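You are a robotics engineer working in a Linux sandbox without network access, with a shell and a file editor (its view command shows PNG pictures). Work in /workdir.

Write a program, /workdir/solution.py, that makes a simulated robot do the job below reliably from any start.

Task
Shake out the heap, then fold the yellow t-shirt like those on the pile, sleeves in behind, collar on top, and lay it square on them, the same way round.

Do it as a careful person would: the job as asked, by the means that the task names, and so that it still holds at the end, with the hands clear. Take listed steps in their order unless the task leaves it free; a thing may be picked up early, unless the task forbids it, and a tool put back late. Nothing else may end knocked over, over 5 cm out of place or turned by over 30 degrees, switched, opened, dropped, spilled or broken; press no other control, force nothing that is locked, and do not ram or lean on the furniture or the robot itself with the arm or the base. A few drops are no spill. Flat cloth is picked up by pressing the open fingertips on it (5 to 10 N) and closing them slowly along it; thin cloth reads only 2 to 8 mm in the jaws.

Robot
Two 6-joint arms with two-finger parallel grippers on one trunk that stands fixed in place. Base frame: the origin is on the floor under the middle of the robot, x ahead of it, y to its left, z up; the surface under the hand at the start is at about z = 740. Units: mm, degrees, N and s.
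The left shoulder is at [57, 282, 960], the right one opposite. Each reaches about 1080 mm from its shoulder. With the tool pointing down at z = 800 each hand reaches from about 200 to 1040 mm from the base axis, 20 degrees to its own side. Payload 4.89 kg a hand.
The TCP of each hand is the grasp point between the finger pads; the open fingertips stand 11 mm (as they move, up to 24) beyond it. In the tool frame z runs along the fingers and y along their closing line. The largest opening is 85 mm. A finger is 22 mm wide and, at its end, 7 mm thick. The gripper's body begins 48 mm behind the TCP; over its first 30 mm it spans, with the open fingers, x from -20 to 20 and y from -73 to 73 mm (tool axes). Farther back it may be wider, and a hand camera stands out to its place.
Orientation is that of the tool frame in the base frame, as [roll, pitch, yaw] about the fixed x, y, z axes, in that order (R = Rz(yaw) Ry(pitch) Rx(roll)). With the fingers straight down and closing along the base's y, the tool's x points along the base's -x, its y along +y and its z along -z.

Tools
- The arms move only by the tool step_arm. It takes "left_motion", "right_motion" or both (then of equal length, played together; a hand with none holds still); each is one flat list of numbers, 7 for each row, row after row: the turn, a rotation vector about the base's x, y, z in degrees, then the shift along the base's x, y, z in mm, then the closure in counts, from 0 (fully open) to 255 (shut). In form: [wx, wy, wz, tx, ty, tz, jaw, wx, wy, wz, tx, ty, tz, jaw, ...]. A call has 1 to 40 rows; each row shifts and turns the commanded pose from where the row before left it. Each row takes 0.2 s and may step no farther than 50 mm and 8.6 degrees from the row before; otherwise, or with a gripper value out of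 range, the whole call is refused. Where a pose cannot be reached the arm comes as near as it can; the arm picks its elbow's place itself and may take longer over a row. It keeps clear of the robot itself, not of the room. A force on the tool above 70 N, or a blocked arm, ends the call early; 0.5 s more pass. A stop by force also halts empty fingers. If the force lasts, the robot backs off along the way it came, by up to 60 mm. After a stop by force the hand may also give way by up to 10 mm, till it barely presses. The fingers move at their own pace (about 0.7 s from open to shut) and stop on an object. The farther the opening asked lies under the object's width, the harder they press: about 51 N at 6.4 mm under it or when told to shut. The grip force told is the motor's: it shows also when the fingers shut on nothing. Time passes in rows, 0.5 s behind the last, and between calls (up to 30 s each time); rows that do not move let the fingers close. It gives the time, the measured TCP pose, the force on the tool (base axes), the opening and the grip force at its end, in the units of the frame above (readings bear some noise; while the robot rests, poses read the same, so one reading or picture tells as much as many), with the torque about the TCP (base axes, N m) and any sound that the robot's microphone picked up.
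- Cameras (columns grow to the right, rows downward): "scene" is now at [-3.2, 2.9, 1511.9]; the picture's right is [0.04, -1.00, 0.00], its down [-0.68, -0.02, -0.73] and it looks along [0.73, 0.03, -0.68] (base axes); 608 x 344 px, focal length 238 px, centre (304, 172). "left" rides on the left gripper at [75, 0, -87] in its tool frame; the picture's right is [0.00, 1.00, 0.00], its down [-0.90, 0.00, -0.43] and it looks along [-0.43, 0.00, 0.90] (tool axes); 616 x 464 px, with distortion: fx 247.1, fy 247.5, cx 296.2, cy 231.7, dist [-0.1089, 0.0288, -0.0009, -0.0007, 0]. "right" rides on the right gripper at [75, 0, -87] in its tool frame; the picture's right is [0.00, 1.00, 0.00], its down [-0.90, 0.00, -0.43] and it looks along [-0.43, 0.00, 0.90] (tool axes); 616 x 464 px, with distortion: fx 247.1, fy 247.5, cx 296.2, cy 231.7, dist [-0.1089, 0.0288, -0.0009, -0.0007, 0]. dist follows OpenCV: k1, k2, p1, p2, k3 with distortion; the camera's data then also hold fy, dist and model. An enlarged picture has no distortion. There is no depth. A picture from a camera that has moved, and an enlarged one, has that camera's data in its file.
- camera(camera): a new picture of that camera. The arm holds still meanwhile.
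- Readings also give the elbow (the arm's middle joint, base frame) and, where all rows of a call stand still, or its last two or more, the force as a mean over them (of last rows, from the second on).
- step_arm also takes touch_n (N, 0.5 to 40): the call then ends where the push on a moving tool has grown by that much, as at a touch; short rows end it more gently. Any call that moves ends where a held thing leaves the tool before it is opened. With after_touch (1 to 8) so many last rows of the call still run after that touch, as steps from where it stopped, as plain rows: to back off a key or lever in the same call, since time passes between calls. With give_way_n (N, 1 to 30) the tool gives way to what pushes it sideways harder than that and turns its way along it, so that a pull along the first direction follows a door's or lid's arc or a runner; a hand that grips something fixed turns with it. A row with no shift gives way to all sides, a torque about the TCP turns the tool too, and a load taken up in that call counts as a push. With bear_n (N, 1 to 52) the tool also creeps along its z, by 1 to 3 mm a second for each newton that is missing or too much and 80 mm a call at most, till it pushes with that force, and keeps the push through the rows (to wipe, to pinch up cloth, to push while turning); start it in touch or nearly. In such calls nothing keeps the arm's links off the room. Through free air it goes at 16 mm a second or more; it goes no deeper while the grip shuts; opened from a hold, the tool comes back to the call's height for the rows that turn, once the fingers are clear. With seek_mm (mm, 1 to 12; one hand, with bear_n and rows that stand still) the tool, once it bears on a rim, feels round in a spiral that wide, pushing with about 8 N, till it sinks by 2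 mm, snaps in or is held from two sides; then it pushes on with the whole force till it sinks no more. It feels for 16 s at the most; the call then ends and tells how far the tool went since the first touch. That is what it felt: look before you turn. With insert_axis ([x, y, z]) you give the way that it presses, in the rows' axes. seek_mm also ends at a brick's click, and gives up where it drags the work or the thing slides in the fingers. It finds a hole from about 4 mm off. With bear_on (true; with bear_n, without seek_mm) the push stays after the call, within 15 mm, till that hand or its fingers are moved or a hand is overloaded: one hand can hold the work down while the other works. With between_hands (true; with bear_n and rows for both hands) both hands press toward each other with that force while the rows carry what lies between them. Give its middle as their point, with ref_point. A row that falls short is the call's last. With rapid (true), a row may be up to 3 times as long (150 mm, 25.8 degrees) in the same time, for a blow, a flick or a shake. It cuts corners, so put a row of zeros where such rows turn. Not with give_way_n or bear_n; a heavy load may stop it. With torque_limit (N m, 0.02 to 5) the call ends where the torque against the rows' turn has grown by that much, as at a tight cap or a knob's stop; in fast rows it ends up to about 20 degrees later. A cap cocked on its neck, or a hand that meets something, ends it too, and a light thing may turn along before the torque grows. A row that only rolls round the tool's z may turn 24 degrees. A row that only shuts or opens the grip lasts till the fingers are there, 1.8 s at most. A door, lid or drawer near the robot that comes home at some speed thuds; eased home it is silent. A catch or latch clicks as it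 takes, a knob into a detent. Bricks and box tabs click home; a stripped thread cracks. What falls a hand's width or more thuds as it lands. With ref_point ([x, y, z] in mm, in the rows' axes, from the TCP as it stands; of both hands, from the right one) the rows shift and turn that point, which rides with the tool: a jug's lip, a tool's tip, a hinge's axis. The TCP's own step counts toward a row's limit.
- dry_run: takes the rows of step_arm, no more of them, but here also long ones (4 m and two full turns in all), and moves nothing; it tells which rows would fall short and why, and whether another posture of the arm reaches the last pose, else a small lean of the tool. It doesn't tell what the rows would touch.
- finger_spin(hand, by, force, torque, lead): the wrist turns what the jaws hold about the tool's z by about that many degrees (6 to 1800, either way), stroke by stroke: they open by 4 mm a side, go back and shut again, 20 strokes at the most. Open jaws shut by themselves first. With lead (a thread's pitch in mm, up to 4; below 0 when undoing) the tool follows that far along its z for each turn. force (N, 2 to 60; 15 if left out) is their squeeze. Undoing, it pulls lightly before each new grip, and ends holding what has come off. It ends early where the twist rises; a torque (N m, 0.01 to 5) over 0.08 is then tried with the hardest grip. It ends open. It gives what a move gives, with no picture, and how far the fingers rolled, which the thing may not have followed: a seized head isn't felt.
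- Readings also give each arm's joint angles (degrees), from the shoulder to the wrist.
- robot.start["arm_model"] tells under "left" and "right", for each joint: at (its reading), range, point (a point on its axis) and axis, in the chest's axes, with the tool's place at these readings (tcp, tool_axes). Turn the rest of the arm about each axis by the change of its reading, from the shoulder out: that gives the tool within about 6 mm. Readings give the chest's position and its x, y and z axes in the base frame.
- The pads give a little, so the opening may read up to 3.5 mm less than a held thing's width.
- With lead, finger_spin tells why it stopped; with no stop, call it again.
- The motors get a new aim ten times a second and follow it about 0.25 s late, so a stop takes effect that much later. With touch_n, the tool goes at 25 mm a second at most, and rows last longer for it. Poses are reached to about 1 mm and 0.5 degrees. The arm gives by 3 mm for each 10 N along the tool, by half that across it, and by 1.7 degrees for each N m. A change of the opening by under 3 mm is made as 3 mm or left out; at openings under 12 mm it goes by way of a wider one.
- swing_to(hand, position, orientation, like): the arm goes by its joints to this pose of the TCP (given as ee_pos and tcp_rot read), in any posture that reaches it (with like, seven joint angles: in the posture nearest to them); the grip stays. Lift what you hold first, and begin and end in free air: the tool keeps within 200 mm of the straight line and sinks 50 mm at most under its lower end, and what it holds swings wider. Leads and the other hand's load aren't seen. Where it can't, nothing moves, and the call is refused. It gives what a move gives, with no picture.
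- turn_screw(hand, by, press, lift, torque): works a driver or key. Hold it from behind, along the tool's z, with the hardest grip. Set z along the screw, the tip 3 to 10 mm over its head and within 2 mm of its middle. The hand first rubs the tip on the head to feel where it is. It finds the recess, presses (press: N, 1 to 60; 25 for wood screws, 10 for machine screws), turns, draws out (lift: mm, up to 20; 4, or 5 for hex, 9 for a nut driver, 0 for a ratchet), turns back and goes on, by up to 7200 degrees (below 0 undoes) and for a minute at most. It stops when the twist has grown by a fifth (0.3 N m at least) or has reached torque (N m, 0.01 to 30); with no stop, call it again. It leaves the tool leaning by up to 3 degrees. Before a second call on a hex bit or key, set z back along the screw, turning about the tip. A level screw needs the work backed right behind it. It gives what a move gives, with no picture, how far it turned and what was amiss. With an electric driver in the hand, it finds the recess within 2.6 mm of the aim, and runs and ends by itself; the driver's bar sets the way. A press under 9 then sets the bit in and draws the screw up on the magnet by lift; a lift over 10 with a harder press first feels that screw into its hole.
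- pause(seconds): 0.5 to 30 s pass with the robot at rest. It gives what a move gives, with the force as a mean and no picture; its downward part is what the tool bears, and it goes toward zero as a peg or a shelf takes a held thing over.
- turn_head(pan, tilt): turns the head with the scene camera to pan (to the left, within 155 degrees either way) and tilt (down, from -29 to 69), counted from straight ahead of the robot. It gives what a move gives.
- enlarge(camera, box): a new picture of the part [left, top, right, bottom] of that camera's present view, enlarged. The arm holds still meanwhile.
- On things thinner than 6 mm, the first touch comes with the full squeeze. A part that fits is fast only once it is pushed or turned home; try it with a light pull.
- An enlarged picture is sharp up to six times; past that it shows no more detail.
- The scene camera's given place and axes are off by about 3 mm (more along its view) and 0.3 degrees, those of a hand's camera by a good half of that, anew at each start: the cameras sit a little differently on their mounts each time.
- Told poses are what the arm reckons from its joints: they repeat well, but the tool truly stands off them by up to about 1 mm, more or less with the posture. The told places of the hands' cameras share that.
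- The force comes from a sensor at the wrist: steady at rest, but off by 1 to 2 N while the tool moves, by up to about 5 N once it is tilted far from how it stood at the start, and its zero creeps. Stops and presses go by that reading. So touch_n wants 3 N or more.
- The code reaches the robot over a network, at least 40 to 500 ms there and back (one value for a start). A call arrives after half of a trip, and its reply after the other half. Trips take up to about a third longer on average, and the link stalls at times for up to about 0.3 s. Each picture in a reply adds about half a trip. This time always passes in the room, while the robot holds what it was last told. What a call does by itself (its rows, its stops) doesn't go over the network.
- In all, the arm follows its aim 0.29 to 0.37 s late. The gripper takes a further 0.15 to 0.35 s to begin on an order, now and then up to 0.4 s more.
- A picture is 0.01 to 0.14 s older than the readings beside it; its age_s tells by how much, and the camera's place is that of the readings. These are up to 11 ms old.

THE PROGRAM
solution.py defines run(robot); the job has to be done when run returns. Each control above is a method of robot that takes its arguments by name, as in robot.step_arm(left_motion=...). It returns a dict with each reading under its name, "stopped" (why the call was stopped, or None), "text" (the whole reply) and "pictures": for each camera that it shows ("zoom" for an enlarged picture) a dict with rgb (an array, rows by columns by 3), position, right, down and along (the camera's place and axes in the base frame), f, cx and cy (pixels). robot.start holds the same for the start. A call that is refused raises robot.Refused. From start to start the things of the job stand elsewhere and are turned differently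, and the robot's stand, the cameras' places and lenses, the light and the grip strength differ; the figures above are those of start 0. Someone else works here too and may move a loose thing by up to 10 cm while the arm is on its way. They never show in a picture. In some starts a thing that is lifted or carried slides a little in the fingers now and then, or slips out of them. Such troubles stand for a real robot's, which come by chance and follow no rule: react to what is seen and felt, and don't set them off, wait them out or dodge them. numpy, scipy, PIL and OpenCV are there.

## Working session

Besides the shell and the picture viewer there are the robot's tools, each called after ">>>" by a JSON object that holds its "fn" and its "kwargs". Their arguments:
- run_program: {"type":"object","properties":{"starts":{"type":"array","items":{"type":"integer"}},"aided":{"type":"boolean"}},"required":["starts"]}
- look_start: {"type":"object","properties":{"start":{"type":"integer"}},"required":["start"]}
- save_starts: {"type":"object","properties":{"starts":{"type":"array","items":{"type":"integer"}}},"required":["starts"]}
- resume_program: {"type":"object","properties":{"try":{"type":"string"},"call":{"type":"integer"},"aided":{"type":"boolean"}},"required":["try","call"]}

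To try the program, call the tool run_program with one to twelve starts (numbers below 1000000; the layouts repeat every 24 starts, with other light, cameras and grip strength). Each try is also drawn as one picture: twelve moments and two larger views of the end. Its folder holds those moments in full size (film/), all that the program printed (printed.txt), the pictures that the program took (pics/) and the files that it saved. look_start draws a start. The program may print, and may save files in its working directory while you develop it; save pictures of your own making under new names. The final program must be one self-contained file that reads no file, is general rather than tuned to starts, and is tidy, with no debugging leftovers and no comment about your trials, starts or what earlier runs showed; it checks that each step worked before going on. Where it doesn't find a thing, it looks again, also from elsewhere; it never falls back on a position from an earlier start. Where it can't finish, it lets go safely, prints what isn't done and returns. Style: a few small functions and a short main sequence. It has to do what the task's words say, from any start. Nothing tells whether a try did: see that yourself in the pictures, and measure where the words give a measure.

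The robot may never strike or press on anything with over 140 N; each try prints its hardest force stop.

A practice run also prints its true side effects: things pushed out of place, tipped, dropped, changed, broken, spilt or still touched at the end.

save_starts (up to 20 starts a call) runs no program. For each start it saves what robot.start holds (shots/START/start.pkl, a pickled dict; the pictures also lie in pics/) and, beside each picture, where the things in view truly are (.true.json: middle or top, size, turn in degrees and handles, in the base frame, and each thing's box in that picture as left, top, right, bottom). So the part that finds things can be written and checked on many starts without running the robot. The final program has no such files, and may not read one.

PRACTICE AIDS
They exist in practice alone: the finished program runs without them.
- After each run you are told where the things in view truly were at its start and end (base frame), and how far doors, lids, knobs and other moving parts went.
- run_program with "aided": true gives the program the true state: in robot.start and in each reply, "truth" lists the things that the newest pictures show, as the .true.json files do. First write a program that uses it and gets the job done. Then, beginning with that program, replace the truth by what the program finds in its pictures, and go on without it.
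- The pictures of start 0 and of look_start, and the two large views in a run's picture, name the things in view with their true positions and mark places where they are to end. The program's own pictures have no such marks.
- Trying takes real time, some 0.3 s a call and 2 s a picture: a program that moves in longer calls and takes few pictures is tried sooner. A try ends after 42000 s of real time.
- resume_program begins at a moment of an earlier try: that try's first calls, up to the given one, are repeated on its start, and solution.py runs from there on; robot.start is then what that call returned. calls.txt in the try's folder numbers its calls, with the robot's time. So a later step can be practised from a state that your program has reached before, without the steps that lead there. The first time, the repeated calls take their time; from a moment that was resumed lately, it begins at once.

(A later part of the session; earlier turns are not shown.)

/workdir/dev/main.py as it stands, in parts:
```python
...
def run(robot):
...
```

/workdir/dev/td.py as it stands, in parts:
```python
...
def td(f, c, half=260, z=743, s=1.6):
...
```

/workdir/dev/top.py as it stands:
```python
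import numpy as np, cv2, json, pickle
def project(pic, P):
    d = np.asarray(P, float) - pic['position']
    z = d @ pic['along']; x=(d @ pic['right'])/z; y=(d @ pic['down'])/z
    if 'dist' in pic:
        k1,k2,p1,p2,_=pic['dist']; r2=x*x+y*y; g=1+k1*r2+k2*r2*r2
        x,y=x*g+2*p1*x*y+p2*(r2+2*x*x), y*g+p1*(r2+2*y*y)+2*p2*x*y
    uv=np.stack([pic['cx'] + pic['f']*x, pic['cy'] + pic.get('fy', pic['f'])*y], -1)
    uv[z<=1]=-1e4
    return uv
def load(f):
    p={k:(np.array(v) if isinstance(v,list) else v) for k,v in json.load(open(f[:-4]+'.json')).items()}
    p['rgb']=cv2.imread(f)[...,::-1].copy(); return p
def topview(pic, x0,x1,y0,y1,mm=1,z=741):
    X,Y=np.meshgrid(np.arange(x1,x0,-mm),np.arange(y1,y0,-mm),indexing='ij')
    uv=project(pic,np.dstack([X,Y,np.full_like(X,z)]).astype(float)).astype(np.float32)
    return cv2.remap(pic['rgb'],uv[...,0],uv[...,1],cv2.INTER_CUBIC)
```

```bash
cd /workdir; cat dev/td.py; cat > dev/ends.py <<'EOF'
import sys,glob,re,json,subprocess,os
# ends.py TRY [index] : an overhead picture of each start, top-down around the place under the camera
t=sys.argv[1]; A=[]
for d in sorted(glob.glob(f'runs/{t}_start*'),key=lambda d:int(d.split('start')[1])):
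    F=[f for f in sorted(glob.glob(d+'/pics/*_right.json'))[1:] if json.load(open(f))['position'][2]>1120]
    if not F: continue
    f=F[int(sys.argv[2]) if len(sys.argv)>2 else -1]; p=json.load(open(f))['position']
    A.append(f"{f[:-5]}.png,{p[0]:.0f},{p[1]+45:.0f}")
print(A)
subprocess.run(['python3','dev/td.py','dev/s.png','3','150','1.5','793']+A)
EOF
head -c 600 runs/016_start27/pics/000_right.json; python3 dev/ends.py 016; for s in 46 31; do echo == $s; grep -n -A45 -m1 "^measure_pile" runs/016_start$s/log.txt | cut -c1-330; done
```

```text
import sys, os; sys.path[:0]=['/workdir','/workdir/dev']; cwd=os.getcwd(); os.chdir('/tmp')
from solution import *
from top import load
os.chdir(cwd)
def td(f, c, half=260, z=743, s=1.6):
    pic=load(f); n=int(2*half*s); u=(np.arange(n)-n/2)/s
    X,Y=np.meshgrid(c[0]-u,c[1]-u,indexing='ij')
    uv=project(pic,np.dstack([X,Y,np.full(X.shape,z)])).astype(np.float32)
    im=cv2.remap(pic['rgb'],uv[...,0],uv[...,1],cv2.INTER_CUBIC)[...,::-1].copy()
    for x in range(int(c[0]-half)//50*50,int(c[0]+half),50):
        r=int(n/2-(x-c[0])*s); cv2.line(im,(0,r),(12,r),(255,0,0),1); cv2.putText(im,str(x),(14,r+4),0,0.4,(255,0,0),1)
        for y in range(int(c[1]-half)//50*50,int(c[1]+half),50):
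            q=int(n/2-(y-c[1])*s); cv2.drawMarker(im,(q,r),(255,0,0),cv2.MARKER_CROSS,5,1)
    for y in range(int(c[1]-half)//50*50,int(c[1]+half),50):
        q=int(n/2-(y-c[1])*s); cv2.putText(im,str(y),(q-12,n-5),0,0.4,(255,0,0),1)
    cv2.putText(im,'/'.join(f.split('/')[1::2]),(50,14),0,0.5,(0,0,0),1)
    return im
if __name__=='__main__':
    out,cols,half,s,z=sys.argv[1],int(sys.argv[2]),float(sys.argv[3]),float(sys.argv[4]),float(sys.argv[5]); T=[]
    for a in sys.argv[6:]:
        f,x,y=a.split(','); T.append(td(f,(float(x),float(y)),half,z,s))
    while len(T)%cols: T.append(T[0]*0)
    cv2.imwrite(out,np.vstack([np.hstack(T[i:i+cols]) for i in range(0,len(T),cols)]))
{"position": [472.7, -405.4, 1153.0], "right": [-0.0016, 1.0, -0.0012], "down": [0.9032, 0.002, 0.4292], "along": [0.4292, -0.0003, -0.9032], "f": 247.1, "cx": 296.2, "cy": 231.7, "fy": 247.5, "dist": [-0.1089, 0.0288, -0.0009, -0.0007, 0], "model": "radial", "age_s": 0.048}['runs/016_start27/pics/122_right.png,710,-467', 'runs/016_start31/pics/127_right.png,681,-212', 'runs/016_start34/pics/128_right.png,601,-564', 'runs/016_start36/pics/101_right.png,648,-238', 'runs/016_start44/pics/121_right.png,903,-331', 'runs/016_start46/pics/110_right.png,842,-54']
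== 46
63:measure_pile[6] t=96.9 w=1538 | r [913, -234, 85, 90, 0, 0, 0] lean[0, 0] d[0.8, -0.3, 0.5] F[1.0, 0.0, 0.4] gap 0.0 gf 35.2
64-measure_pile[17] t=99.8 w=1548 | r [913, -234, 5, 90, 0, 0, 0] lean[0, 0] d[-0.3, -0.6, 36.1] F[0.6, -0.2, -0.3] gap 0.0 gf 35.3  !! stopped in row 12 (right hand): the force on the tool changed by as much as was asked; the commanded pose now lies on the row's line, as far along as the tool got
65-measure_pile[1] t=100.8 w=1553 | r [913, -235, 102, 90, 0, 0, 0] lean[0, 0] d[0.2, -0.2, 1.0] F[0.3, 0.1, -0.5] gap 0.0 gf 35.2
66-from_above[2] t=102.2 w=1559 | r [913, -204, 300, 90, 0, 0, 0] lean[8, 2] d[-0.7, 0.2, -0.6] F[0.5, -0.4, -0.4] gap 0.0 gf 35.2
67-  TRUTH from_above ABCD [[405, 136, 746], [394, 66, 746], [481, 160, 753], [478, 55, 746]] N [390, 99, 742] c [501, 101, 752] open 0.27 top 775.0 corners [[397, 188, 743], [397, 10, 759], [590, 6, 751], [596, 192, 755]]
68-  PILE [924.0, -242.0, 771.0] -100.0
69-from_above[5] t=104.2 w=1567 | r [430, -470, 260, 0, 0, 0, 0] lean[1, 0] d[0.3, 0.3, -0.4] F[0.3, -0.2, -0.3] gap 0.0 gf 35.3
70-   pile [ 922.6 -240.9] ang -10.1 215x179 h 42.1
71-push_pile[6] t=107.0 w=1576 | r [960, -381, 50, -100, -1, -5, 85] lean[-1, -4] d[-0.2, -0.6, -0.2] F[0.9, 0.1, 0.4] gap 85.3 gf 0.1
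72-push_pile[11] t=110.0 w=1584 | r [959, -381, -4, -100, -1, -5, 85] lean[-1, -5] d[0.2, -0.0, 1.0] F[0.7, -0.2, 0.0] gap 85.3 gf 0.0
73-push_pile[13] t=113.3 w=1602 | r [893, -158, 1, -100, -1, -5, 85] lean[-1, -5] d[-0.1, -0.8, -0.1] F[1.2, -0.8, 0.4] gap 85.3 gf 0.5
74-push_pile[3] t=114.7 w=1606 | r [889, -177, 150, -100, -1, -5, 85] lean[-1, -5] d[0.9, 0.3, -0.0] F[0.2, -0.3, -0.8] gap 85.3 gf 0.1
75-from_above[8] t=117.0 w=1613 | r [851, -13, 300, 90, 0, 0, 85] lean[9, 4] d[-0.6, 0.2, -0.3] F[0.4, -0.6, -0.3] gap 85.3 gf 0.1
76-  TRUTH from_above ABCD [[405, 136, 746], [394, 66, 746], [481, 160, 753], [478, 55, 746]] N [390, 99, 742] c [501, 101, 752] open 0.27 top 775.0 corners [[397, 188, 743], [397, 10, 759], [590, 6, 751], [596, 192, 755]]
77-  PILE [864.0, -44.0, 771.0] -106.0
78-from_above[6] t=120.0 w=1623 | r [430, -470, 260, 0, 0, 0, 85] lean[0, 0] d[0.6, -0.5, 0.8] F[0.3, 0.2, -0.6] gap 85.3 gf 0.1
79-   pile [862.7 -44.7] ang -14.9 214x180 h 42.1
80-hover[5] t=122.0 w=1629 | l [374, 160, 85, -90, 0, 0, 55] lean[0, 0] d[0.2, 0.6, 0.5] F[0.3, -0.1, 0.5] gap 55.1 gf 0.0 | r [374, 48, 85, 90, 0, 0, 55] lean[0, 0] d[-0.0, -0.2, -0.1] F[0.1, -0.2, 0.0] gap 55.1 gf 0.0
81-   shift [8. 0.]
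82-   shift [4. 2.]
83-pinch[3] t=124.6 w=1675 | l [401, 160, 4, -90, 13, 0, 55] lean[13, 0] d[-0.4, -0.3, 0.1] F[0.0, -0.3, 2.4] gap 55.1 gf 0.0 | r [396, 50, 4, 90, 13, 0, 55] lean[13, 0] d[-0.6, 0.8, -0.8] F[0.9, -0.3, 1.2] gap 55.1 gf 0.3
84-pinch[10] t=128.3 w=1808 | l [428, 160, 3, -90, 23, 0, 0] lean[24, 0] d[1.0, -0.0, 4.5] F[3.1, 1.0, 11.4] gap 6.7 gf 32.0 | r [424, 50, 3, 90, 23, 0, 0] lean[24, 0] d[1.0, 0.8, 1.9] F[0.4, -0.9, 7.7] gap 6.7 gf 19.9
85-turn_over[16] t=133.0 w=1953 | l [731, 49, 253, -105, -2, -8, 0] lean[-2, -8] d[-1.8, 0.0, -3.2] F[-0.9, -1.2, 0.0] gap 6.1 gf 29.2 | r [702, -60, 253, 75, 2, 8, 0] lean[2, 8] d[-1.3, -0.3, -2.3] F[0.0, 1.1, 0.0] gap 5.2 gf 43.7
86-turn_over[10] t=135.8 w=2053 | l [940, -7, 58, -105, -46, 4, 0] lean[7, -22] d[-1.6, -0.3, 0.2] F[-3.4, -3.2, 3.2] gap 6.4 gf 29.4 | r [910, -116, 58, 75, -41, 19, 0] lean[-9, 31] d[-0.8, 0.7, 0.1] F[-1.5, 1.8, 1.5] gap 5.2 gf 43.8
87-release[1] t=137.5 w=2106 | l [938, -7, 62, -105, -46, 4, 28] lean[8, -22] d[1.9, 0.8, -0.7] F[-1.8, -1.6, 0.5] gap 28.1 gf 0.0 | r [910, -115, 63, 75, -41, 19, 28] lean[-10, 31] d[0.4, -0.9, -0.3] F[-0.7, -1.1, -0.8] gap 28.1 gf 0.1
88-release[10] t=141.7 w=2149 | l [430, 470, 260, 0, 0, 0, 28] lean[0, 0] d[0.1, 0.4, 0.8] F[-1.5, 0.3, 0.8] gap 28.4 gf 0.1 | r [430, -470, 260, 0, 0, 0, 28] lean[0, 0] d[0.7, -0.2, 0.0] F[0.4, 0.1, -0.1] gap 28.1 gf 0.0
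89-from_above[6] t=143.8 w=2154 | r [863, -15, 300, 90, 0, 0, 28] lean[10, 5] d[-1.9, 0.8, -0.2] F[0.2, -0.3, 0.3] gap 28.1 gf 0.0
90-  TRUTH from_above ABCD [[965, -44, 791], [940, -103, 793], [862, 5, 791], [846, -85, 800]] N [946, -75, 796] c [853, -40, 796] open 0.25 top 821.0 corners [[733, -86, 804], [926, -150, 794], [984, 14, 783], [808, 76, 789]]
91-  PILE [864.0, -44.0, 771.0] -106.0
92-from_above[6] t=145.9 w=2160 | r [430, -470, 260, 0, 0, 0, 28] lean[0, 0] d[1.0, -0.8, 0.0] F[0.7, 0.1, -0.2] gap 28.1 gf 0.1
93-push_pile[8] t=148.9 w=2166 | r [838, 88, 50, -105, -5, -19, 85] lean[11, -8] d[0.6, 0.1, 0.1] F[1.3, 0.3, -0.1] gap 85.3 gf 0.0
94-push_pile[11] t=152.1 w=2173 | r [839, 88, -4, -105, -5, -19, 85] lean[11, -8] d[-0.1, -0.4, 3.5] F[1.4, 0.4, 1.7] gap 85.3 gf 0.1  !! stopped in row 11 (right hand): the force on the tool changed by as much as was asked; the commanded pose now lies on the row's line, as far along as the tool got
95-push_pile[13] t=155.4 w=2235 | r [888, -132, 4, -105, -5, -19, 85] lean[0, -18] d[-0.3, 1.1, 2.9] F[0.4, 5.2, 6.3] gap 86.4 gf 3.6
96-push_pile[3] t=156.9 w=2248 | r [893, -113, 150, -105, -5, -19, 85] lean[5, -16] d[0.0, -0.7, -18.3] F[0.7, 0.7, -0.3] gap 85.3 gf 0.2  !! stopped in row 3 (right hand): the held thing left the tool; the commanded pose is now the measured one
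97-release[1] t=159.4 w=2252 | l [430, 470, 261, 0, 0, 0, 40] lean[0, 0] d[-0.1, -0.9, 0.0] F[-0.5, 0.1, 0.9] gap 40.0 gf 0.0 | r [893, -114, 136, -105, 5, -16, 40] lean[5, -16] d[-0.1, -0.0, 0.4] F[0.9, 0.3, -0.3] gap 40.9 gf 0.1
98-release[9] t=162.2 w=2257 | l [430, 470, 260, 0, 0, 0, 40] lean[0, 0] d[-0.3, 0.3, -0.1] F[-1.1, 1.4, 1.1] gap 40.3 gf 0.0 | r [430, -470, 260, 0, 0, 0, 40] lean[0, 0] d[-0.0, 0.5, -0.5] F[0.8, 0.1, -0.2] gap 40.9 gf 0.0
99-  TRUTH look ABCD [[1021, -240, 791], [996, -299, 793], [919, -191, 791], [902, -280, 800]] N [1002, -271, 796] c [909, -236, 796] open 0.26 top 820.0 corners [[789, -281, 804], [982, -347, 793], [1040, -182, 783], [864, -120, 790]]
100-   SHAPE ang -17.2 near 891 far 1131 mid 43 length 240 width 196 span 195 fill 0.85
101-release[1] t=168.3 w=2275 | l [430, 470, 260, 0, 0, 0, 40] lean[0, 0] d[0.0, 0.1, 0.0] F[-1.2, 1.5, 1.2] gap 40.0 gf 0.2 | r [430, -470, 260, 0, 0, 0, 40] lean[0, 0] d[0.1, -0.2, -0.0] F[0.6, 0.2, -0.2] gap 40.9 gf 0.1
102-release[5] t=170.2 w=2279 | l [430, 470, 260, 0, 0, 0, 40] lean[0, 0] d[0.3, 0.1, 0.2] F[-0.1, 0.4, 1.0] gap 40.0 gf 0.0 | r [430, -470, 260, 0, 0, 0, 40] lean[0, 0] d[-0.2, -0.6, 0.0] F[0.3, -0.1, -0.2] gap 40.9 gf 0.0
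103-  TRUTH look ABCD [[1021, -240, 791], [996, -299, 793], [919, -191, 791], [902, -280, 800]] N [1002, -271, 796] c [909, -236, 796] open 0.26 top 820.0 corners [[789, -281, 804], [982, -347, 793], [1040, -182, 783], [864, -120, 790]]
104-   SHAPE ang -17.1 near 890 far 1130 mid 41 length 240 width 196 span 195 fill 0.85
105-hover[7] t=172.8 w=2285 | l [925, -134, 130, 16, 0, 0, 30] lean[25, -16] d[-2.4, -0.9, -0.7] F[0.0, -0.4, 2.4] gap 29.9 gf 0.0
106-  TRUTH check_unmoved ABCD [[1021, -240, 791], [996, -299, 793], [919, -191, 791], [902, -280, 800]] N [1002, -271, 796] c [909, -236, 796] open 0.26 top 820.0 corners [[789, -281, 804], [982, -347, 793], [1040, -182, 783], [864, -120, 790]]
107-pinch[4] t=174.6 w=2309 | l [925, -133, 1, 16, 0, 0, 30] lean[25, -17] d[3.9, -1.4, 15.9] F[-2.8, 0.0, 24.4] gap 31.9 gf 5.6
108-pinch[7] t=176.9 w=2363 | l [929, -147, 2, 16, 0, 0, 0] lean[27, -16] d[-9.3, 12.0, 21.7] F[0.0, 7.9, 23.6] gap 0.0 gf 33.8
== 31
63:measure_pile[5] t=126.7 w=1976 | r [666, -211, 85, 90, 0, 0, 0] lean[0, 0] d[0.6, -0.1, -0.3] F[-0.2, -0.1, -0.2] gap 0.0 gf 42.2
64-measure_pile[16] t=129.8 w=1986 | r [667, -211, 5, 90, 0, 0, 0] lean[0, 0] d[-0.2, -0.3, 35.2] F[-0.3, 0.4, -0.6] gap 0.0 gf 42.3  !! stopped in row 11 (right hand): the force on the tool changed by as much as was asked; the commanded pose now lies on the row's line, as far along as the tool got
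65-measure_pile[1] t=131.1 w=1990 | r [667, -211, 101, 90, 0, 0, 0] lean[0, 0] d[0.6, -0.2, 0.8] F[0.0, 0.1, -0.4] gap 0.0 gf 42.4
66-from_above[2] t=132.6 w=1994 | r [666, -181, 300, 90, 0, 0, 0] lean[0, 0] d[-0.5, -0.3, -0.4] F[0.2, 0.3, -0.9] gap 0.0 gf 42.1
67-  TRUTH from_above ABCD [[412, 158, 746], [410, 78, 747], [485, 168, 753], [474, 78, 750]] N [391, 119, 742] c [508, 119, 752] open 0.29 top 779.0 corners [[399, 33, 748], [600, 23, 767], [604, 207, 755], [407, 215, 745]]
68-  PILE [682.0, -211.0, 771.0] -93.0
69-from_above[4] t=135.1 w=2004 | r [430, -470, 260, 0, 0, 0, 0] lean[0, 1] d[-0.2, 1.2, -0.6] F[0.3, 0.2, -0.6] gap 0.0 gf 42.3
70-   pile [ 680.  -212.3] ang -3.0 215x177 h 41.2
71-hover[5] t=137.3 w=2011 | l [379, 178, 85, -90, 0, 0, 55] lean[0, 0] d[-0.2, 0.9, -0.1] F[0.0, 0.1, 0.3] gap 54.7 gf 0.0 | r [380, 66, 85, 90, 0, 0, 55] lean[1, -1] d[-0.0, -1.2, 0.2] F[-0.1, 0.3, -0.6] gap 55.3 gf 0.1
72-   shift [-2. -2.]
73-   shift [ 0. -2.]
74-pinch[3] t=140.2 w=2027 | l [396, 176, 4, -90, 13, 0, 55] lean[13, 0] d[0.5, -0.3, 0.4] F[0.5, 0.0, 0.2] gap 54.7 gf 0.0 | r [399, 64, 4, 90, 13, 0, 55] lean[13, 1] d[0.4, 0.7, 1.0] F[-0.7, 0.0, 0.7] gap 55.3 gf 0.1
75-pinch[10] t=143.6 w=2107 | l [423, 176, 3, -90, 23, 0, 0] lean[23, 0] d[0.3, 0.5, -0.1] F[-1.7, -0.1, 8.0] gap 1.6 gf 52.9 | r [426, 64, 3, 90, 23, 0, 0] lean[24, 0] d[-0.2, 0.5, 2.8] F[-3.2, -0.4, 9.6] gap 6.5 gf 27.1
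76-let_go[1] t=144.9 w=2149 | l [424, 176, 3, -90, 23, 0, 0] lean[24, 0] d[0.3, -0.0, 0.0] F[-2.0, 0.3, 8.1] gap 1.6 gf 52.8 | r [426, 64, 6, 90, 23, 0, 0] lean[23, 0] d[-0.1, 0.3, -0.1] F[-2.7, -1.1, 9.7] gap 6.5 gf 26.8
77-release[1] t=147.0 w=2200 | l [424, 176, 9, -90, 23, 0, 40] lean[23, 0] d[-0.2, 0.0, -2.6] F[1.5, -0.4, 1.4] gap 40.9 gf 0.1 | r [426, 65, 12, 90, 23, 0, 40] lean[23, 0] d[0.5, -0.6, -3.4] F[-0.5, -0.2, 1.0] gap 40.3 gf 0.2
78-release[8] t=149.7 w=2228 | l [430, 470, 260, 0, 0, 0, 40] lean[0, 0] d[0.2, -1.4, -0.8] F[0.5, 0.3, 0.0] gap 40.3 gf 0.0 | r [430, -470, 260, 0, 0, 0, 40] lean[0, 1] d[-0.2, 1.3, -0.9] F[-0.3, -0.6, -0.4] gap 40.3 gf 0.2
79-release[1] t=151.0 w=2231 | l [430, 469, 259, 0, 0, 0, 40] lean[0, 0] d[-0.1, 0.8, 0.2] F[-0.1, 0.1, 0.0] gap 40.3 gf 0.1 | r [430, -469, 259, 0, 0, 0, 40] lean[0, -1] d[-0.4, -2.1, 0.2] F[-0.3, 0.3, -0.7] gap 40.3 gf 0.1
80-release[5] t=153.2 w=2236 | l [430, 470, 260, 0, 0, 0, 40] lean[0, 0] d[-0.0, 0.4, -0.2] F[0.3, 0.7, -0.2] gap 40.3 gf 0.1 | r [430, -470, 260, 0, 0, 0, 40] lean[0, 0] d[0.1, 0.0, 0.0] F[0.3, -0.5, -0.4] gap 40.3 gf 0.1
81-  TRUTH look ABCD [[428, 154, 746], [421, 80, 747], [493, 168, 754], [482, 79, 750]] N [405, 114, 745] c [516, 119, 752] open 0.27 top 779.0 corners [[415, 203, 742], [409, 34, 751], [608, 24, 766], [612, 208, 765]]
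82-   SHAPE ang -1.1 near 393 far 622 mid 128 length 229 width 198 span 192 fill 0.96
83-   pile [ 666.2 -210.6] ang -1.8 217x178 h 40.0
84-measure_pile[5] t=157.4 w=2247 | r [666, -211, 85, 90, 0, 0, 0] lean[0, 0] d[-0.1, 0.4, -0.2] F[0.4, -0.3, -0.3] gap 0.0 gf 36.0
85-measure_pile[16] t=160.5 w=2255 | r [666, -210, 5, 90, 0, 0, 0] lean[0, 0] d[0.3, -0.2, 35.7] F[0.2, 0.7, -0.3] gap 0.0 gf 36.3  !! stopped in row 11 (right hand): the force on the tool changed by as much as was asked; the commanded pose now lies on the row's line, as far along as the tool got
86-measure_pile[1] t=161.8 w=2259 | r [666, -210, 102, 90, 0, 0, 0] lean[0, 0] d[-0.6, 0.0, 0.4] F[-0.3, -0.1, -0.5] gap 0.0 gf 36.1
87-from_above[2] t=163.4 w=2263 | r [666, -181, 300, 90, 0, 0, 0] lean[0, 0] d[0.2, 0.0, -0.1] F[-0.2, -0.3, -0.8] gap 0.0 gf 35.7
88-  TRUTH from_above ABCD [[428, 154, 746], [421, 80, 747], [493, 168, 754], [482, 79, 750]] N [405, 114, 745] c [516, 119, 752] open 0.27 top 779.0 corners [[415, 203, 742], [409, 34, 751], [608, 24, 766], [612, 208, 765]]
89-  PILE [682.0, -211.0, 771.0] -93.0
90-from_above[4] t=165.9 w=2269 | r [430, -470, 260, 0, 0, 0, 0] lean[0, 0] d[-0.1, 0.7, -0.8] F[0.1, -0.1, -0.3] gap 0.0 gf 35.7
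91-   pile [ 680.6 -212.9] ang -2.4 215x177 h 41.7
92-hover[5] t=168.1 w=2273 | l [402, 176, 85, -91, 0, 0, 55] lean[0, 0] d[0.2, 1.2, 0.1] F[-0.2, 0.6, 0.0] gap 55.6 gf 0.2 | r [400, 64, 85, 89, 0, 0, 55] lean[0, -1] d[-0.1, -1.7, 1.0] F[-0.1, 0.2, -1.0] gap 54.7 gf 0.2
93-   shift [0. 0.]
94-   shift [-6.  2.]
95-pinch[3] t=170.9 w=2287 | l [421, 176, 4, -91, 13, 0, 55] lean[13, -1] d[0.5, -1.0, -0.0] F[-0.2, 0.3, 0.2] gap 55.6 gf 0.0 | r [412, 66, 4, 89, 13, 0, 55] lean[13, 0] d[0.7, 0.7, 0.4] F[0.2, 0.1, -0.1] gap 54.7 gf 0.0
96-pinch[10] t=174.0 w=2364 | l [448, 175, 3, -91, 23, 0, 0] lean[24, 0] d[-2.0, 0.5, 3.1] F[-2.6, -0.2, 9.2] gap 7.2 gf 22.5 | r [440, 65, 3, 89, 23, 0, 0] lean[23, 0] d[-0.5, 0.7, 2.0] F[-3.2, -0.6, 9.1] gap 7.2 gf 23.7
97-turn_over[16] t=179.3 w=2502 | l [538, -150, 241, -92, 0, -8, 0] lean[-1, -8] d[0.9, -0.9, -2.9] F[0.2, -0.1, -0.8] gap 6.8 gf 19.4 | r [533, -264, 241, 88, 0, 8, 0] lean[0, 8] d[0.8, -0.1, -3.6] F[0.4, 0.6, -0.6] gap 6.5 gf 21.6
98-turn_over[9] t=182.3 w=2593 | l [741, -158, 58, -92, -45, -6, 0] lean[-22, -26] d[-1.5, -0.2, 1.3] F[-1.7, 0.2, 5.3] gap 6.8 gf 20.6 | r [737, -272, 58, 88, -45, 10, 0] lean[-45, 10] d[-0.3, 0.4, -0.6] F[-0.7, 1.2, 1.9] gap 6.5 gf 21.1
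99-release[1] t=184.3 w=2646 | l [740, -159, 64, -92, -45, -6, 28] lean[-21, -26] d[1.2, 0.8, -1.5] F[0.8, 1.2, 0.1] gap 28.1 gf 0.1 | r [736, -272, 64, 88, -45, 10, 28] lean[-45, 10] d[0.1, 0.4, 0.3] F[0.5, -0.5, -0.7] gap 28.4 gf 0.1
100-release[10] t=188.6 w=2683 | l [430, 470, 260, 0, 0, 0, 28] lean[0, 0] d[0.1, -0.3, 0.2] F[0.3, 0.0, -0.3] gap 28.1 gf 0.0 | r [430, -470, 260, 0, 0, 0, 28] lean[0, 0] d[0.3, -1.6, 0.9] F[0.2, -0.2, -0.7] gap 28.4 gf 0.1
101-from_above[4] t=190.5 w=2686 | r [681, -183, 300, 90, 0, 0, 28] lean[0, 0] d[-1.3, 1.8, -0.6] F[0.0, 0.6, -0.7] gap 28.4 gf 0.1
102-  TRUTH from_above ABCD [[755, -179, 790], [752, -259, 790], [661, -173, 790], [667, -251, 794]] N [758, -227, 788] c [654, -212, 795] open 0.27 top 819.0 corners [[564, -302, 798], [752, -313, 790], [764, -131, 790], [569, -111, 793]]
103-  PILE [682.0, -211.0, 771.0] -93.0
104-from_above[4] t=193.2 w=2693 | r [430, -470, 260, 0, 0, 0, 28] lean[0, 0] d[0.5, -1.0, -0.1] F[0.0, 0.4, -0.8] gap 28.4 gf 0.1
```

View /workdir/dev/s.png

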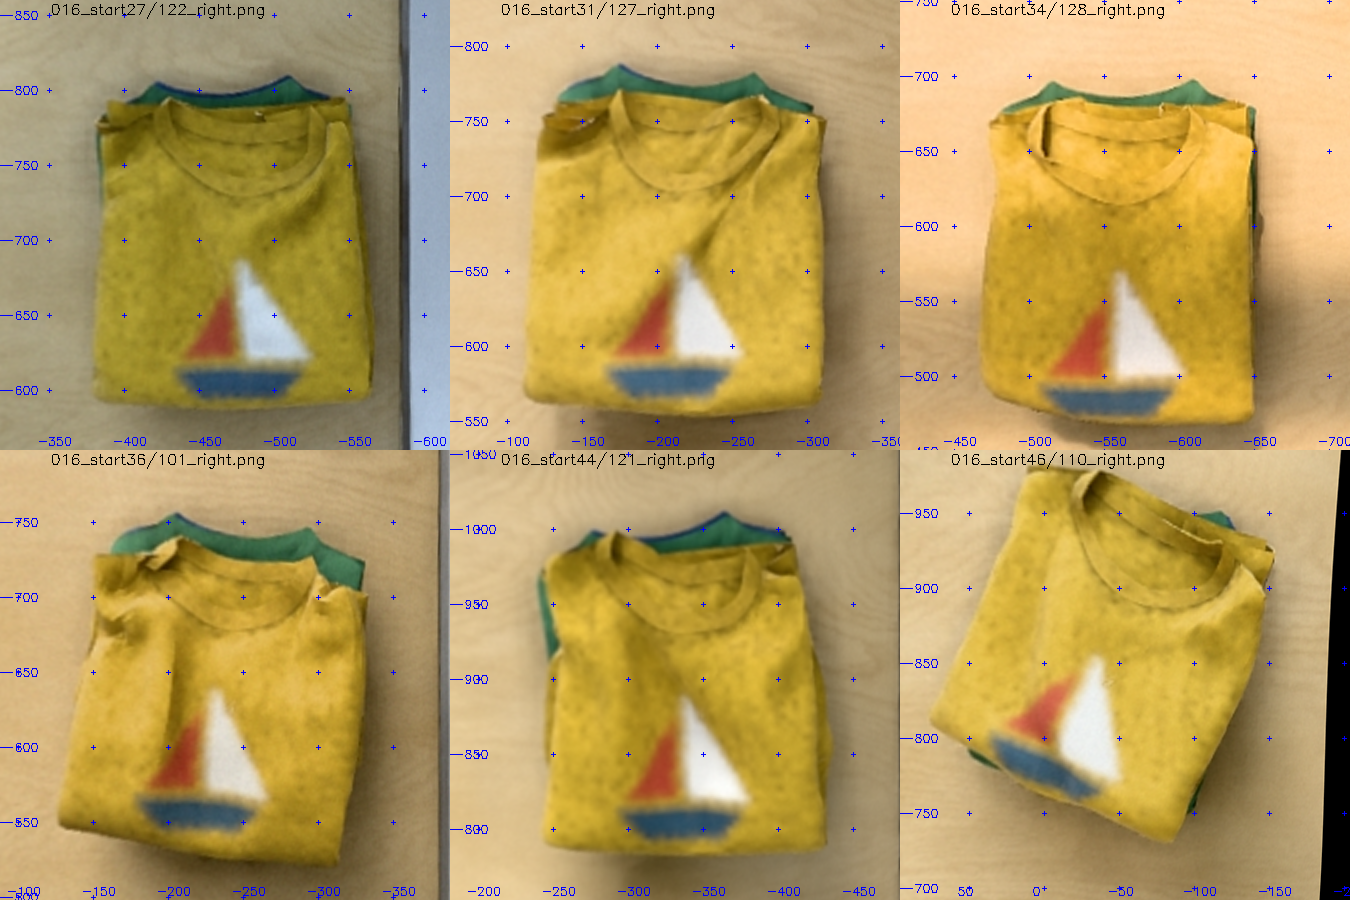

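```bash
cd /workdir; for s in 27 44 34; do echo == $s; grep -E "^push_pile\[1|   pile |TRUTH from_above|PILE" runs/016_start$s/log.txt | tail -13| cut -c1-230; done; echo == 36;  grep -E "TRUTH from_above|PILE|^pinch|^turn_over|SHAPE" runs/016_start36/log.txt | tail -10| cut -c1-260; ls runs/016_start27/film; python3 -c "
from PIL import Image
im=Image.open('runs/016_start36/film.png'); print(im.size)"
```

```text
== 27
  PILE [711.0, -467.0, 771.0] -89.0
   pile [ 710.5 -466.9] ang 1.2 213x176 h 41.3
push_pile[12] t=144.3 w=1941 | r [752, -596, -4, -89, 0, -5, 85] lean[0, -5] d[-0.3, 0.1, 0.1] F[-0.3, -0.1, 0.9] gap 85.1 gf 0.2  !! stopped in row 12 (right hand): the force on the tool changed by as much as was asked; the comma
push_pile[10] t=147.4 w=1956 | r [700, -439, 0, -89, 0, -5, 85] lean[0, -5] d[-0.2, 0.2, 0.2] F[0.5, -0.8, 0.6] gap 85.1 gf 0.4
  TRUTH from_above ABCD [[411, 55, 746], [399, -26, 746], [494, 81, 750], [480, -35, 747]] N [396, 4, 744] c [506, 13, 753] open 0.27 top 777.0 corners [[397, -68, 750], [595, -82, 762], [599, 99, 754], [407, 102, 745]]
  PILE [665.0, -333.0, 771.0] -86.0
   pile [ 664.3 -335. ] ang 4.8 212x176 h 41.3
  TRUTH from_above ABCD [[744, -294, 795], [745, -357, 798], [641, -276, 802], [655, -384, 805]] N [741, -336, 792] c [644, -336, 796] open 0.25 top 821.0 corners [[559, -243, 788], [562, -430, 796], [761, -411, 792], [754, -250, 
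  PILE [665.0, -333.0, 771.0] -86.0
push_pile[11] t=190.2 w=2524 | r [630, -218, -4, -85, 2, -20, 85] lean[2, -20] d[0.3, -0.2, -0.8] F[0.9, -1.6, 0.4] gap 84.8 gf 0.1
  TRUTH from_above ABCD [[782, -430, 795], [781, -493, 797], [679, -410, 802], [690, -518, 805]] N [778, -473, 792] c [681, -469, 796] open 0.26 top 821.0 corners [[598, -375, 788], [597, -562, 796], [796, -548, 792], [794, -387, 
  PILE [702.0, -467.0, 771.0] -88.0
   pile [ 697. -470.] ang -0.0 230x196 h 41.3
== 44
   pile [ 912.4 -331. ] ang 6.2 215x178 h 42.3
push_pile[11] t=136.8 w=1906 | r [975, -456, -4, -84, 1, -5, 85] lean[2, -5] d[-0.1, -0.3, 1.3] F[0.7, -0.3, -0.1] gap 85.1 gf 0.1
push_pile[13] t=140.3 w=1921 | r [869, -259, 1, -84, 1, -5, 85] lean[1, -5] d[0.2, 1.1, 0.1] F[0.6, -0.8, -0.3] gap 85.1 gf 0.5
  TRUTH from_above ABCD [[413, 55, 750], [406, -23, 755], [482, 70, 755], [474, -36, 746]] N [398, 5, 742] c [504, 9, 753] open 0.27 top 778.0 corners [[395, -69, 748], [589, -90, 754], [599, 92, 758], [400, 95, 750]]
  PILE [820.0, -155.0, 771.0] -82.0
   pile [ 819.7 -158.4] ang 9.5 215x178 h 42.3
  TRUTH from_above ABCD [[898, -108, 793], [887, -182, 792], [792, -111, 792], [817, -198, 808]] N [897, -152, 788] c [799, -159, 796] open 0.26 top 827.0 corners [[711, -72, 800], [716, -256, 802], [910, -231, 794], [896, -64, 79
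  PILE [821.0, -155.0, 771.0] -82.0
push_pile[11] t=180.1 w=2417 | r [767, -45, -4, -81, 3, -20, 85] lean[3, -20] d[0.2, -0.2, -1.2] F[0.5, -0.7, 0.0] gap 85.1 gf 0.1
push_pile[12] t=183.4 w=2471 | r [865, -243, -1, -81, 3, -20, 85] lean[3, -20] d[0.7, 0.7, 3.0] F[-0.3, 3.2, 5.9] gap 85.9 gf 3.0
  TRUTH from_above ABCD [[979, -285, 793], [966, -359, 792], [873, -285, 792], [896, -374, 808]] N [977, -330, 788] c [878, -334, 796] open 0.26 top 826.0 corners [[794, -245, 801], [792, -429, 802], [988, -409, 794], [978, -242, 
  PILE [900.0, -330.0, 771.0] -83.0
   pile [ 895.7 -336.2] ang 0.6 236x203 h 42.3
== 34
  PILE [538.0, -426.0, 771.0] -91.0
   pile [ 539. -428.] ang -0.0 218x180 h 38.9
  TRUTH from_above ABCD [[621, -388, 799], [621, -454, 796], [533, -365, 799], [523, -481, 796]] N [615, -418, 800] c [515, -423, 797] open 0.25 top 820.0 corners [[435, -341, 792], [421, -509, 791], [626, -508, 787], [618, -336, 
  PILE [538.0, -426.0, 771.0] -91.0
push_pile[11] t=174.1 w=2337 | r [496, -306, -4, -90, 0, -20, 85] lean[0, -20] d[0.4, -0.2, 0.3] F[0.4, 0.1, -0.3] gap 84.7 gf 0.0
push_pile[10] t=176.9 w=2382 | r [557, -468, 0, -90, 0, -20, 85] lean[0, -20] d[-0.5, 1.4, 1.8] F[-1.3, 3.5, 5.3] gap 85.7 gf 2.2
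  TRUTH from_above ABCD [[665, -524, 798], [665, -589, 796], [577, -500, 799], [567, -617, 796]] N [659, -553, 800] c [559, -558, 797] open 0.24 top 820.0 corners [[479, -476, 792], [465, -644, 791], [670, -644, 786], [662, -471, 
  PILE [582.0, -561.0, 771.0] -91.0
   pile [ 574.1 -555.5] ang -1.5 239x193 h 38.9
push_pile[12] t=188.9 w=2415 | r [424, -515, -4, -2, 20, -1, 85] lean[17, 0] d[-0.6, -0.6, -0.6] F[0.1, -0.1, 1.5] gap 84.7 gf 0.1
  TRUTH from_above ABCD [[672, -523, 798], [672, -588, 796], [583, -501, 799], [575, -617, 796]] N [666, -552, 800] c [566, -559, 797] open 0.24 top 820.0 corners [[484, -479, 792], [474, -647, 791], [679, -643, 786], [667, -470, 
  PILE [590.0, -561.0, 771.0] -90.0
   pile [ 581. -556.] ang -0.0 238x192 h 38.9
== 36
pinch[8] t=87.0 w=1377 | l [792, 151, 4, -93, 0, 0, 0] lean[0, 0] d[0.1, 0.5, 0.3] F[2.5, 0.9, 7.3] gap 2.7 gf 56.2 | r [790, 27, 4, 87, 0, 0, 0] lean[0, 0] d[1.1, -0.3, -0.8] F[2.8, 0.2, 7.3] gap 2.7 gf 55.3
   SHAPE ang 0.5 near 383 far 622 mid 99 length 239 width 195 span 190 fill 0.97
  TRUTH from_above ABCD [[426, 145, 755], [421, 64, 749], [479, 150, 749], [477, 70, 752]] N [404, 105, 742] c [510, 104, 753] open 0.27 top 777.0 corners [[405, 193, 742], [402, 15, 747], [603, 7, 746], [614, 195, 756]]
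  PILE [652.0, -235.0, 771.0] -96.0
pinch[3] t=108.1 w=1629 | l [410, 158, 4, -90, 13, 0, 55] lean[13, 0] d[0.0, -0.5, 0.4] F[0.2, -0.5, 0.2] gap 54.7 gf 0.1 | r [407, 46, 4, 90, 13, 0, 55] lean[13, 1] d[0.8, 0.7, -0.2] F[0.3, 0.1, 0.6] gap 54.7 gf 0.0
pinch[10] t=110.9 w=1734 | l [438, 158, 3, -90, 23, 0, 0] lean[24, 0] d[-0.6, -0.3, 3.8] F[-3.2, -0.1, 9.9] gap 6.1 gf 35.3 | r [435, 46, 3, 90, 23, 0, 0] lean[24, 1] d[-0.4, 0.9, 2.2] F[-1.8, 0.2, 8.4] gap 4.8 gf 7.1
turn_over[19] t=115.7 w=1900 | l [502, -168, 250, -95, -1, -8, 0] lean[-1, -8] d[-0.2, 0.2, -3.3] F[0.2, 0.1, -0.6] gap 5.1 gf 56.0 | r [493, -282, 250, 85, 1, 8, 0] lean[0, 8] d[-0.1, -0.9, -3.4] F[0.3, 0.6, -0.2] gap 2.0 gf 55.7
turn_over[9] t=118.5 w=1988 | l [716, -185, 57, -95, -45, -4, 0] lean[-24, -25] d[-0.0, 0.3, 2.0] F[-3.2, 1.1, 4.0] gap 5.1 gf 55.4 | r [707, -299, 57, 85, -44, 12, 0] lean[-44, 12] d[0.5, 0.1, -0.3] F[-1.8, 1.6, 1.5] gap 2.0 gf 55.7
  TRUTH from_above ABCD [[723, -200, 791], [703, -279, 790], [635, -197, 795], [640, -261, 798]] N [730, -239, 785] c [625, -231, 796] open 0.26 top 822.0 corners [[522, -312, 791], [703, -331, 801], [729, -151, 803], [550, -127, 791]]
  PILE [652.0, -235.0, 771.0] -96.0
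00_0s.png
01_14s.png
02_34s.png
03_47s.png
04_65s.png
05_79s.png
06_98s.png
07_112s.png
08_134s.png
09_152s.png
10_182s.png
11_200s.png
(1280, 1000)
```

View /workdir/runs/016_start27/film.png

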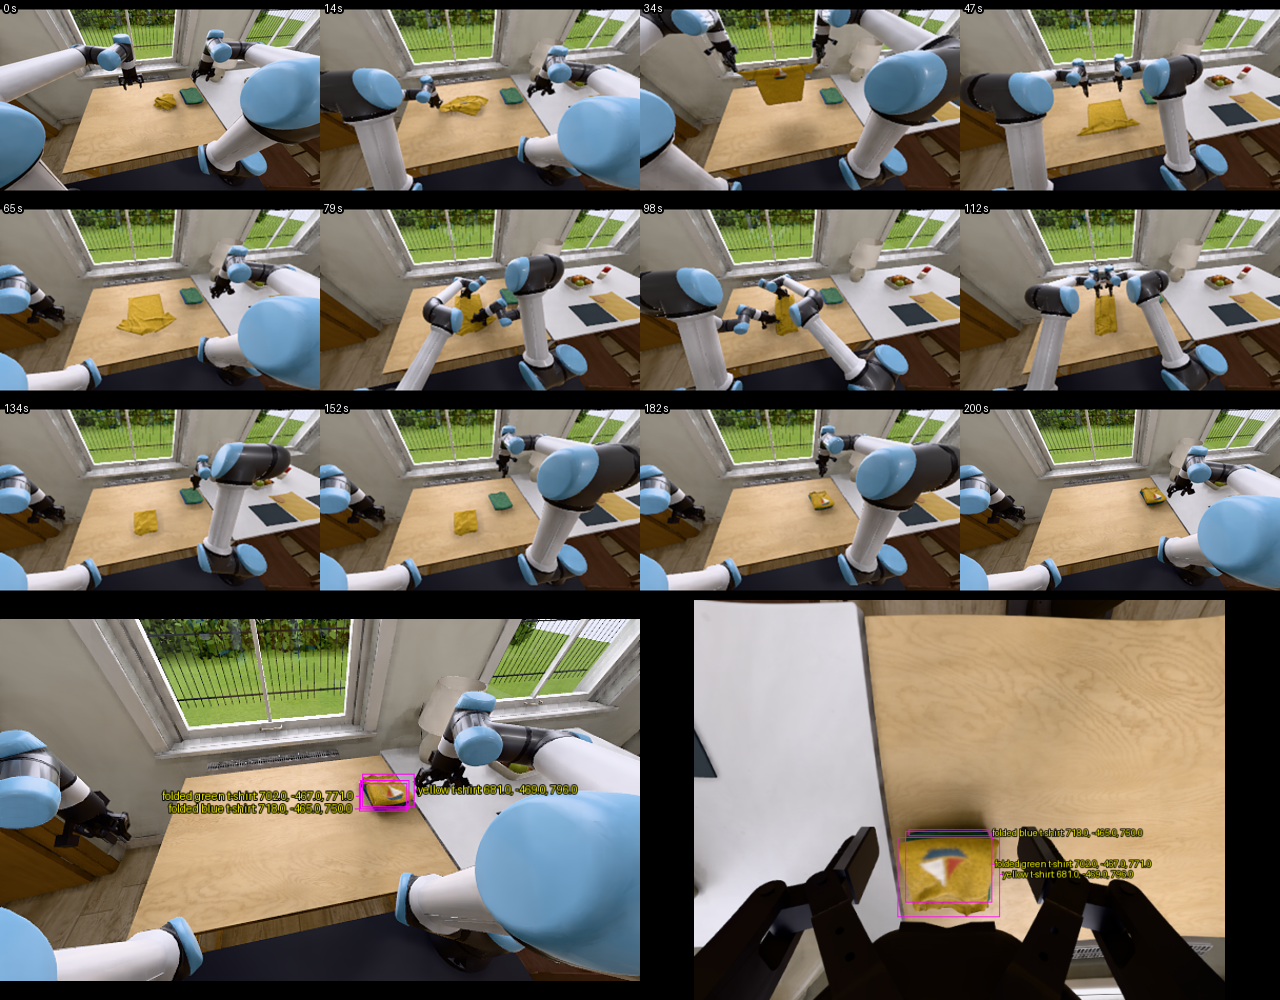

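```bash
cd /workdir; grep -hE "^def |\"\"\"" dev/e[1-6].py dev/t[3-6].py dev/x1.py dev/x2.py dev/lib[2-4].py | cut -c1-150 | sort -u | grep -iE "lay|turn|hem|strip|drape|zig|pile|flip|iron|smooth|pat" | head -40; grep -E "TRUTH look" runs/016_start27/log.txt | sed -n 3,6p | cut -c1-260; python3 - <<'EOF'
import json
T=json.load(open('shots/1/pics/000_scene.true.json'))
for t in T['things'][:3]: print({k:v for k,v in t.items() if k!='box'})
EOF
grep -n "" runs/016_start34/calls.txt | sed -n 55,75p | cut -c1-100
```

```text
def A(*x): return np.array(x, float)
def _layout(robot):
def again(bot, pile, end):
def ang(d): return float(np.degrees(np.arctan2(d[1], d[0])))
def closing(d, near=0): return rz(near+wrap(ang(d)-90-near, 180))*DOWN
def collar_carry(bot, view, shape, pile):
def counts(gap): return 255*(1-gap/85)
def draw_home(bot, pile):
def fold(b, moves, tilt, k=0.7, zend=12, splay=0):
def fold_and_lay(bot):
def fold_carry(bot, view, shape, pile):
def fold_collar(bot, view, shape, pile):
def fold_path(b, v, moves, tilt, k=0.75, zend=14):
def hang_and_lay(b, v, h, k, y0):
def heading(a): return A(np.cos(np.radians(a)), np.sin(np.radians(a)))
def lift_and_lay(bot, away, floor, hang, top, goal, toward, yaw):
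def norm(v): return float(np.linalg.norm(v))
def on_pile(bot, pile):
def one_hand(bot, pile):
def perp(d): return A(-d[1], d[0])
def rotation(yaw, lean): return Rot.from_rotvec([lean[1], -lean[0], 0], degrees=True)*Rot.from_euler('z', yaw, degrees=True)*DOWN
def rx(a): return Rot.from_euler('x', a, degrees=True)
def ry(a): return Rot.from_euler('y', a, degrees=True)
def rz(a): return Rot.from_euler('z', a, degrees=True)
def table(b, tag, c=(560, 130), r=(260, 330)): return cloth_points(b.zoom(cube([*c, 740], [*r, 0]), tag))
def table(b, tag, c=(580, 100), r=(270, 310)): return cloth_points(b.zoom(cube([*c, 740], [*r, 0]), tag))
def tip(gap): return 24-57.3+np.sqrt(57.3**2-(gap/2-5.5)**2)
def unit(v): return np.asarray(v, float)/max(norm(v), 1e-9)
def unit(v): return np.asarray(v, float)/np.linalg.norm(v)
def wrap(a, m=360): return (a+m/2) % m-m/2
def yaw_for(direction): return 90 + (angle_of(direction) + 90) % 180 - 90
  TRUTH look ABCD [[723, 155, 742], [732, -158, 748], [427, -248, 760], [417, 226, 755]] N [506, -13, 746] c [524, -9, 746] open 0.75 top 765.0 corners [[412, 239, 756], [424, -263, 752], [732, -158, 748], [723, 155, 742]]
  TRUTH look ABCD [[805, 159, 742], [802, -157, 743], [475, -239, 749], [486, 234, 745]] N [396, -1, 742] c [585, -1, 744] open 0.96 top 761.0 corners [[482, 239, 741], [475, -239, 749], [809, -155, 751], [805, 159, 742]]
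  TRUTH look ABCD [[803, 29, 753], [802, -156, 743], [476, -241, 749], [479, -44, 749]] N [396, -7, 744] c [585, -30, 745] open 0.74 top 762.0 corners [[402, 91, 745], [476, -241, 749], [809, -154, 751], [818, 76, 745]]
  TRUTH look ABCD [[805, 31, 753], [810, -50, 758], [495, 81, 753], [479, -33, 749]] N [396, 4, 743] c [587, 7, 747] open 0.53 top 769.0 corners [[394, -64, 741], [807, -104, 742], [820, 78, 745], [405, 102, 746]]
{'name': 'yellow t-shirt', 'centre': [787.0, -67.0, 762.0], 'corners': [[693.0, -128.0, 755.0], [828.0, -153.0, 757.0], [871.0, 4.0, 750.0], [689.0, 17.0, 745.0]], 'top_z': 805.0, 'own_corners': [[750.0, -109.0, 743.0], [788.0, -60.0, 742.0], [842.0, -111.0, 741.0], [700.0, 20.0, 742.0]], 'lies_open': 0.22, 'neck': [814.0, -17.0, 742.0]}
{'name': 'folded green t-shirt', 'centre': [741.0, -353.0, 771.0], 'size': [189.0, 229.0, 21.0], 'yaw': -90.0, 'tilt': 0, 'foot_top_z': [761.0, 782.0]}
{'name': 'folded blue t-shirt', 'centre': [751.0, -350.0, 750.0], 'size': [189.0, 229.0, 21.0], 'yaw': -92.0, 'tilt': 0, 'foot_top_z': [738.0, 762.0]}
55:55 101.2 s step_arm
56:56 101.5 s camera
57:57 101.9 s camera
58:58 104.6 s step_arm
59:59 107.0 s step_arm
60:60 111.1 s step_arm
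61:61 112.8 s step_arm
62:62 116.2 s step_arm
63:63 116.5 s enlarge
64:64 116.9 s enlarge
65:65 117.4 s enlarge
66:66 119.5 s step_arm
67:67 122.8 s step_arm
68:68 124.0 s step_arm
69:69 126.1 s step_arm
70:70 126.4 s camera
71:71 128.3 s step_arm
72:72 131.4 s step_arm
73:73 134.4 s step_arm
74:74 137.3 s step_arm
75:75 138.7 s step_arm
```

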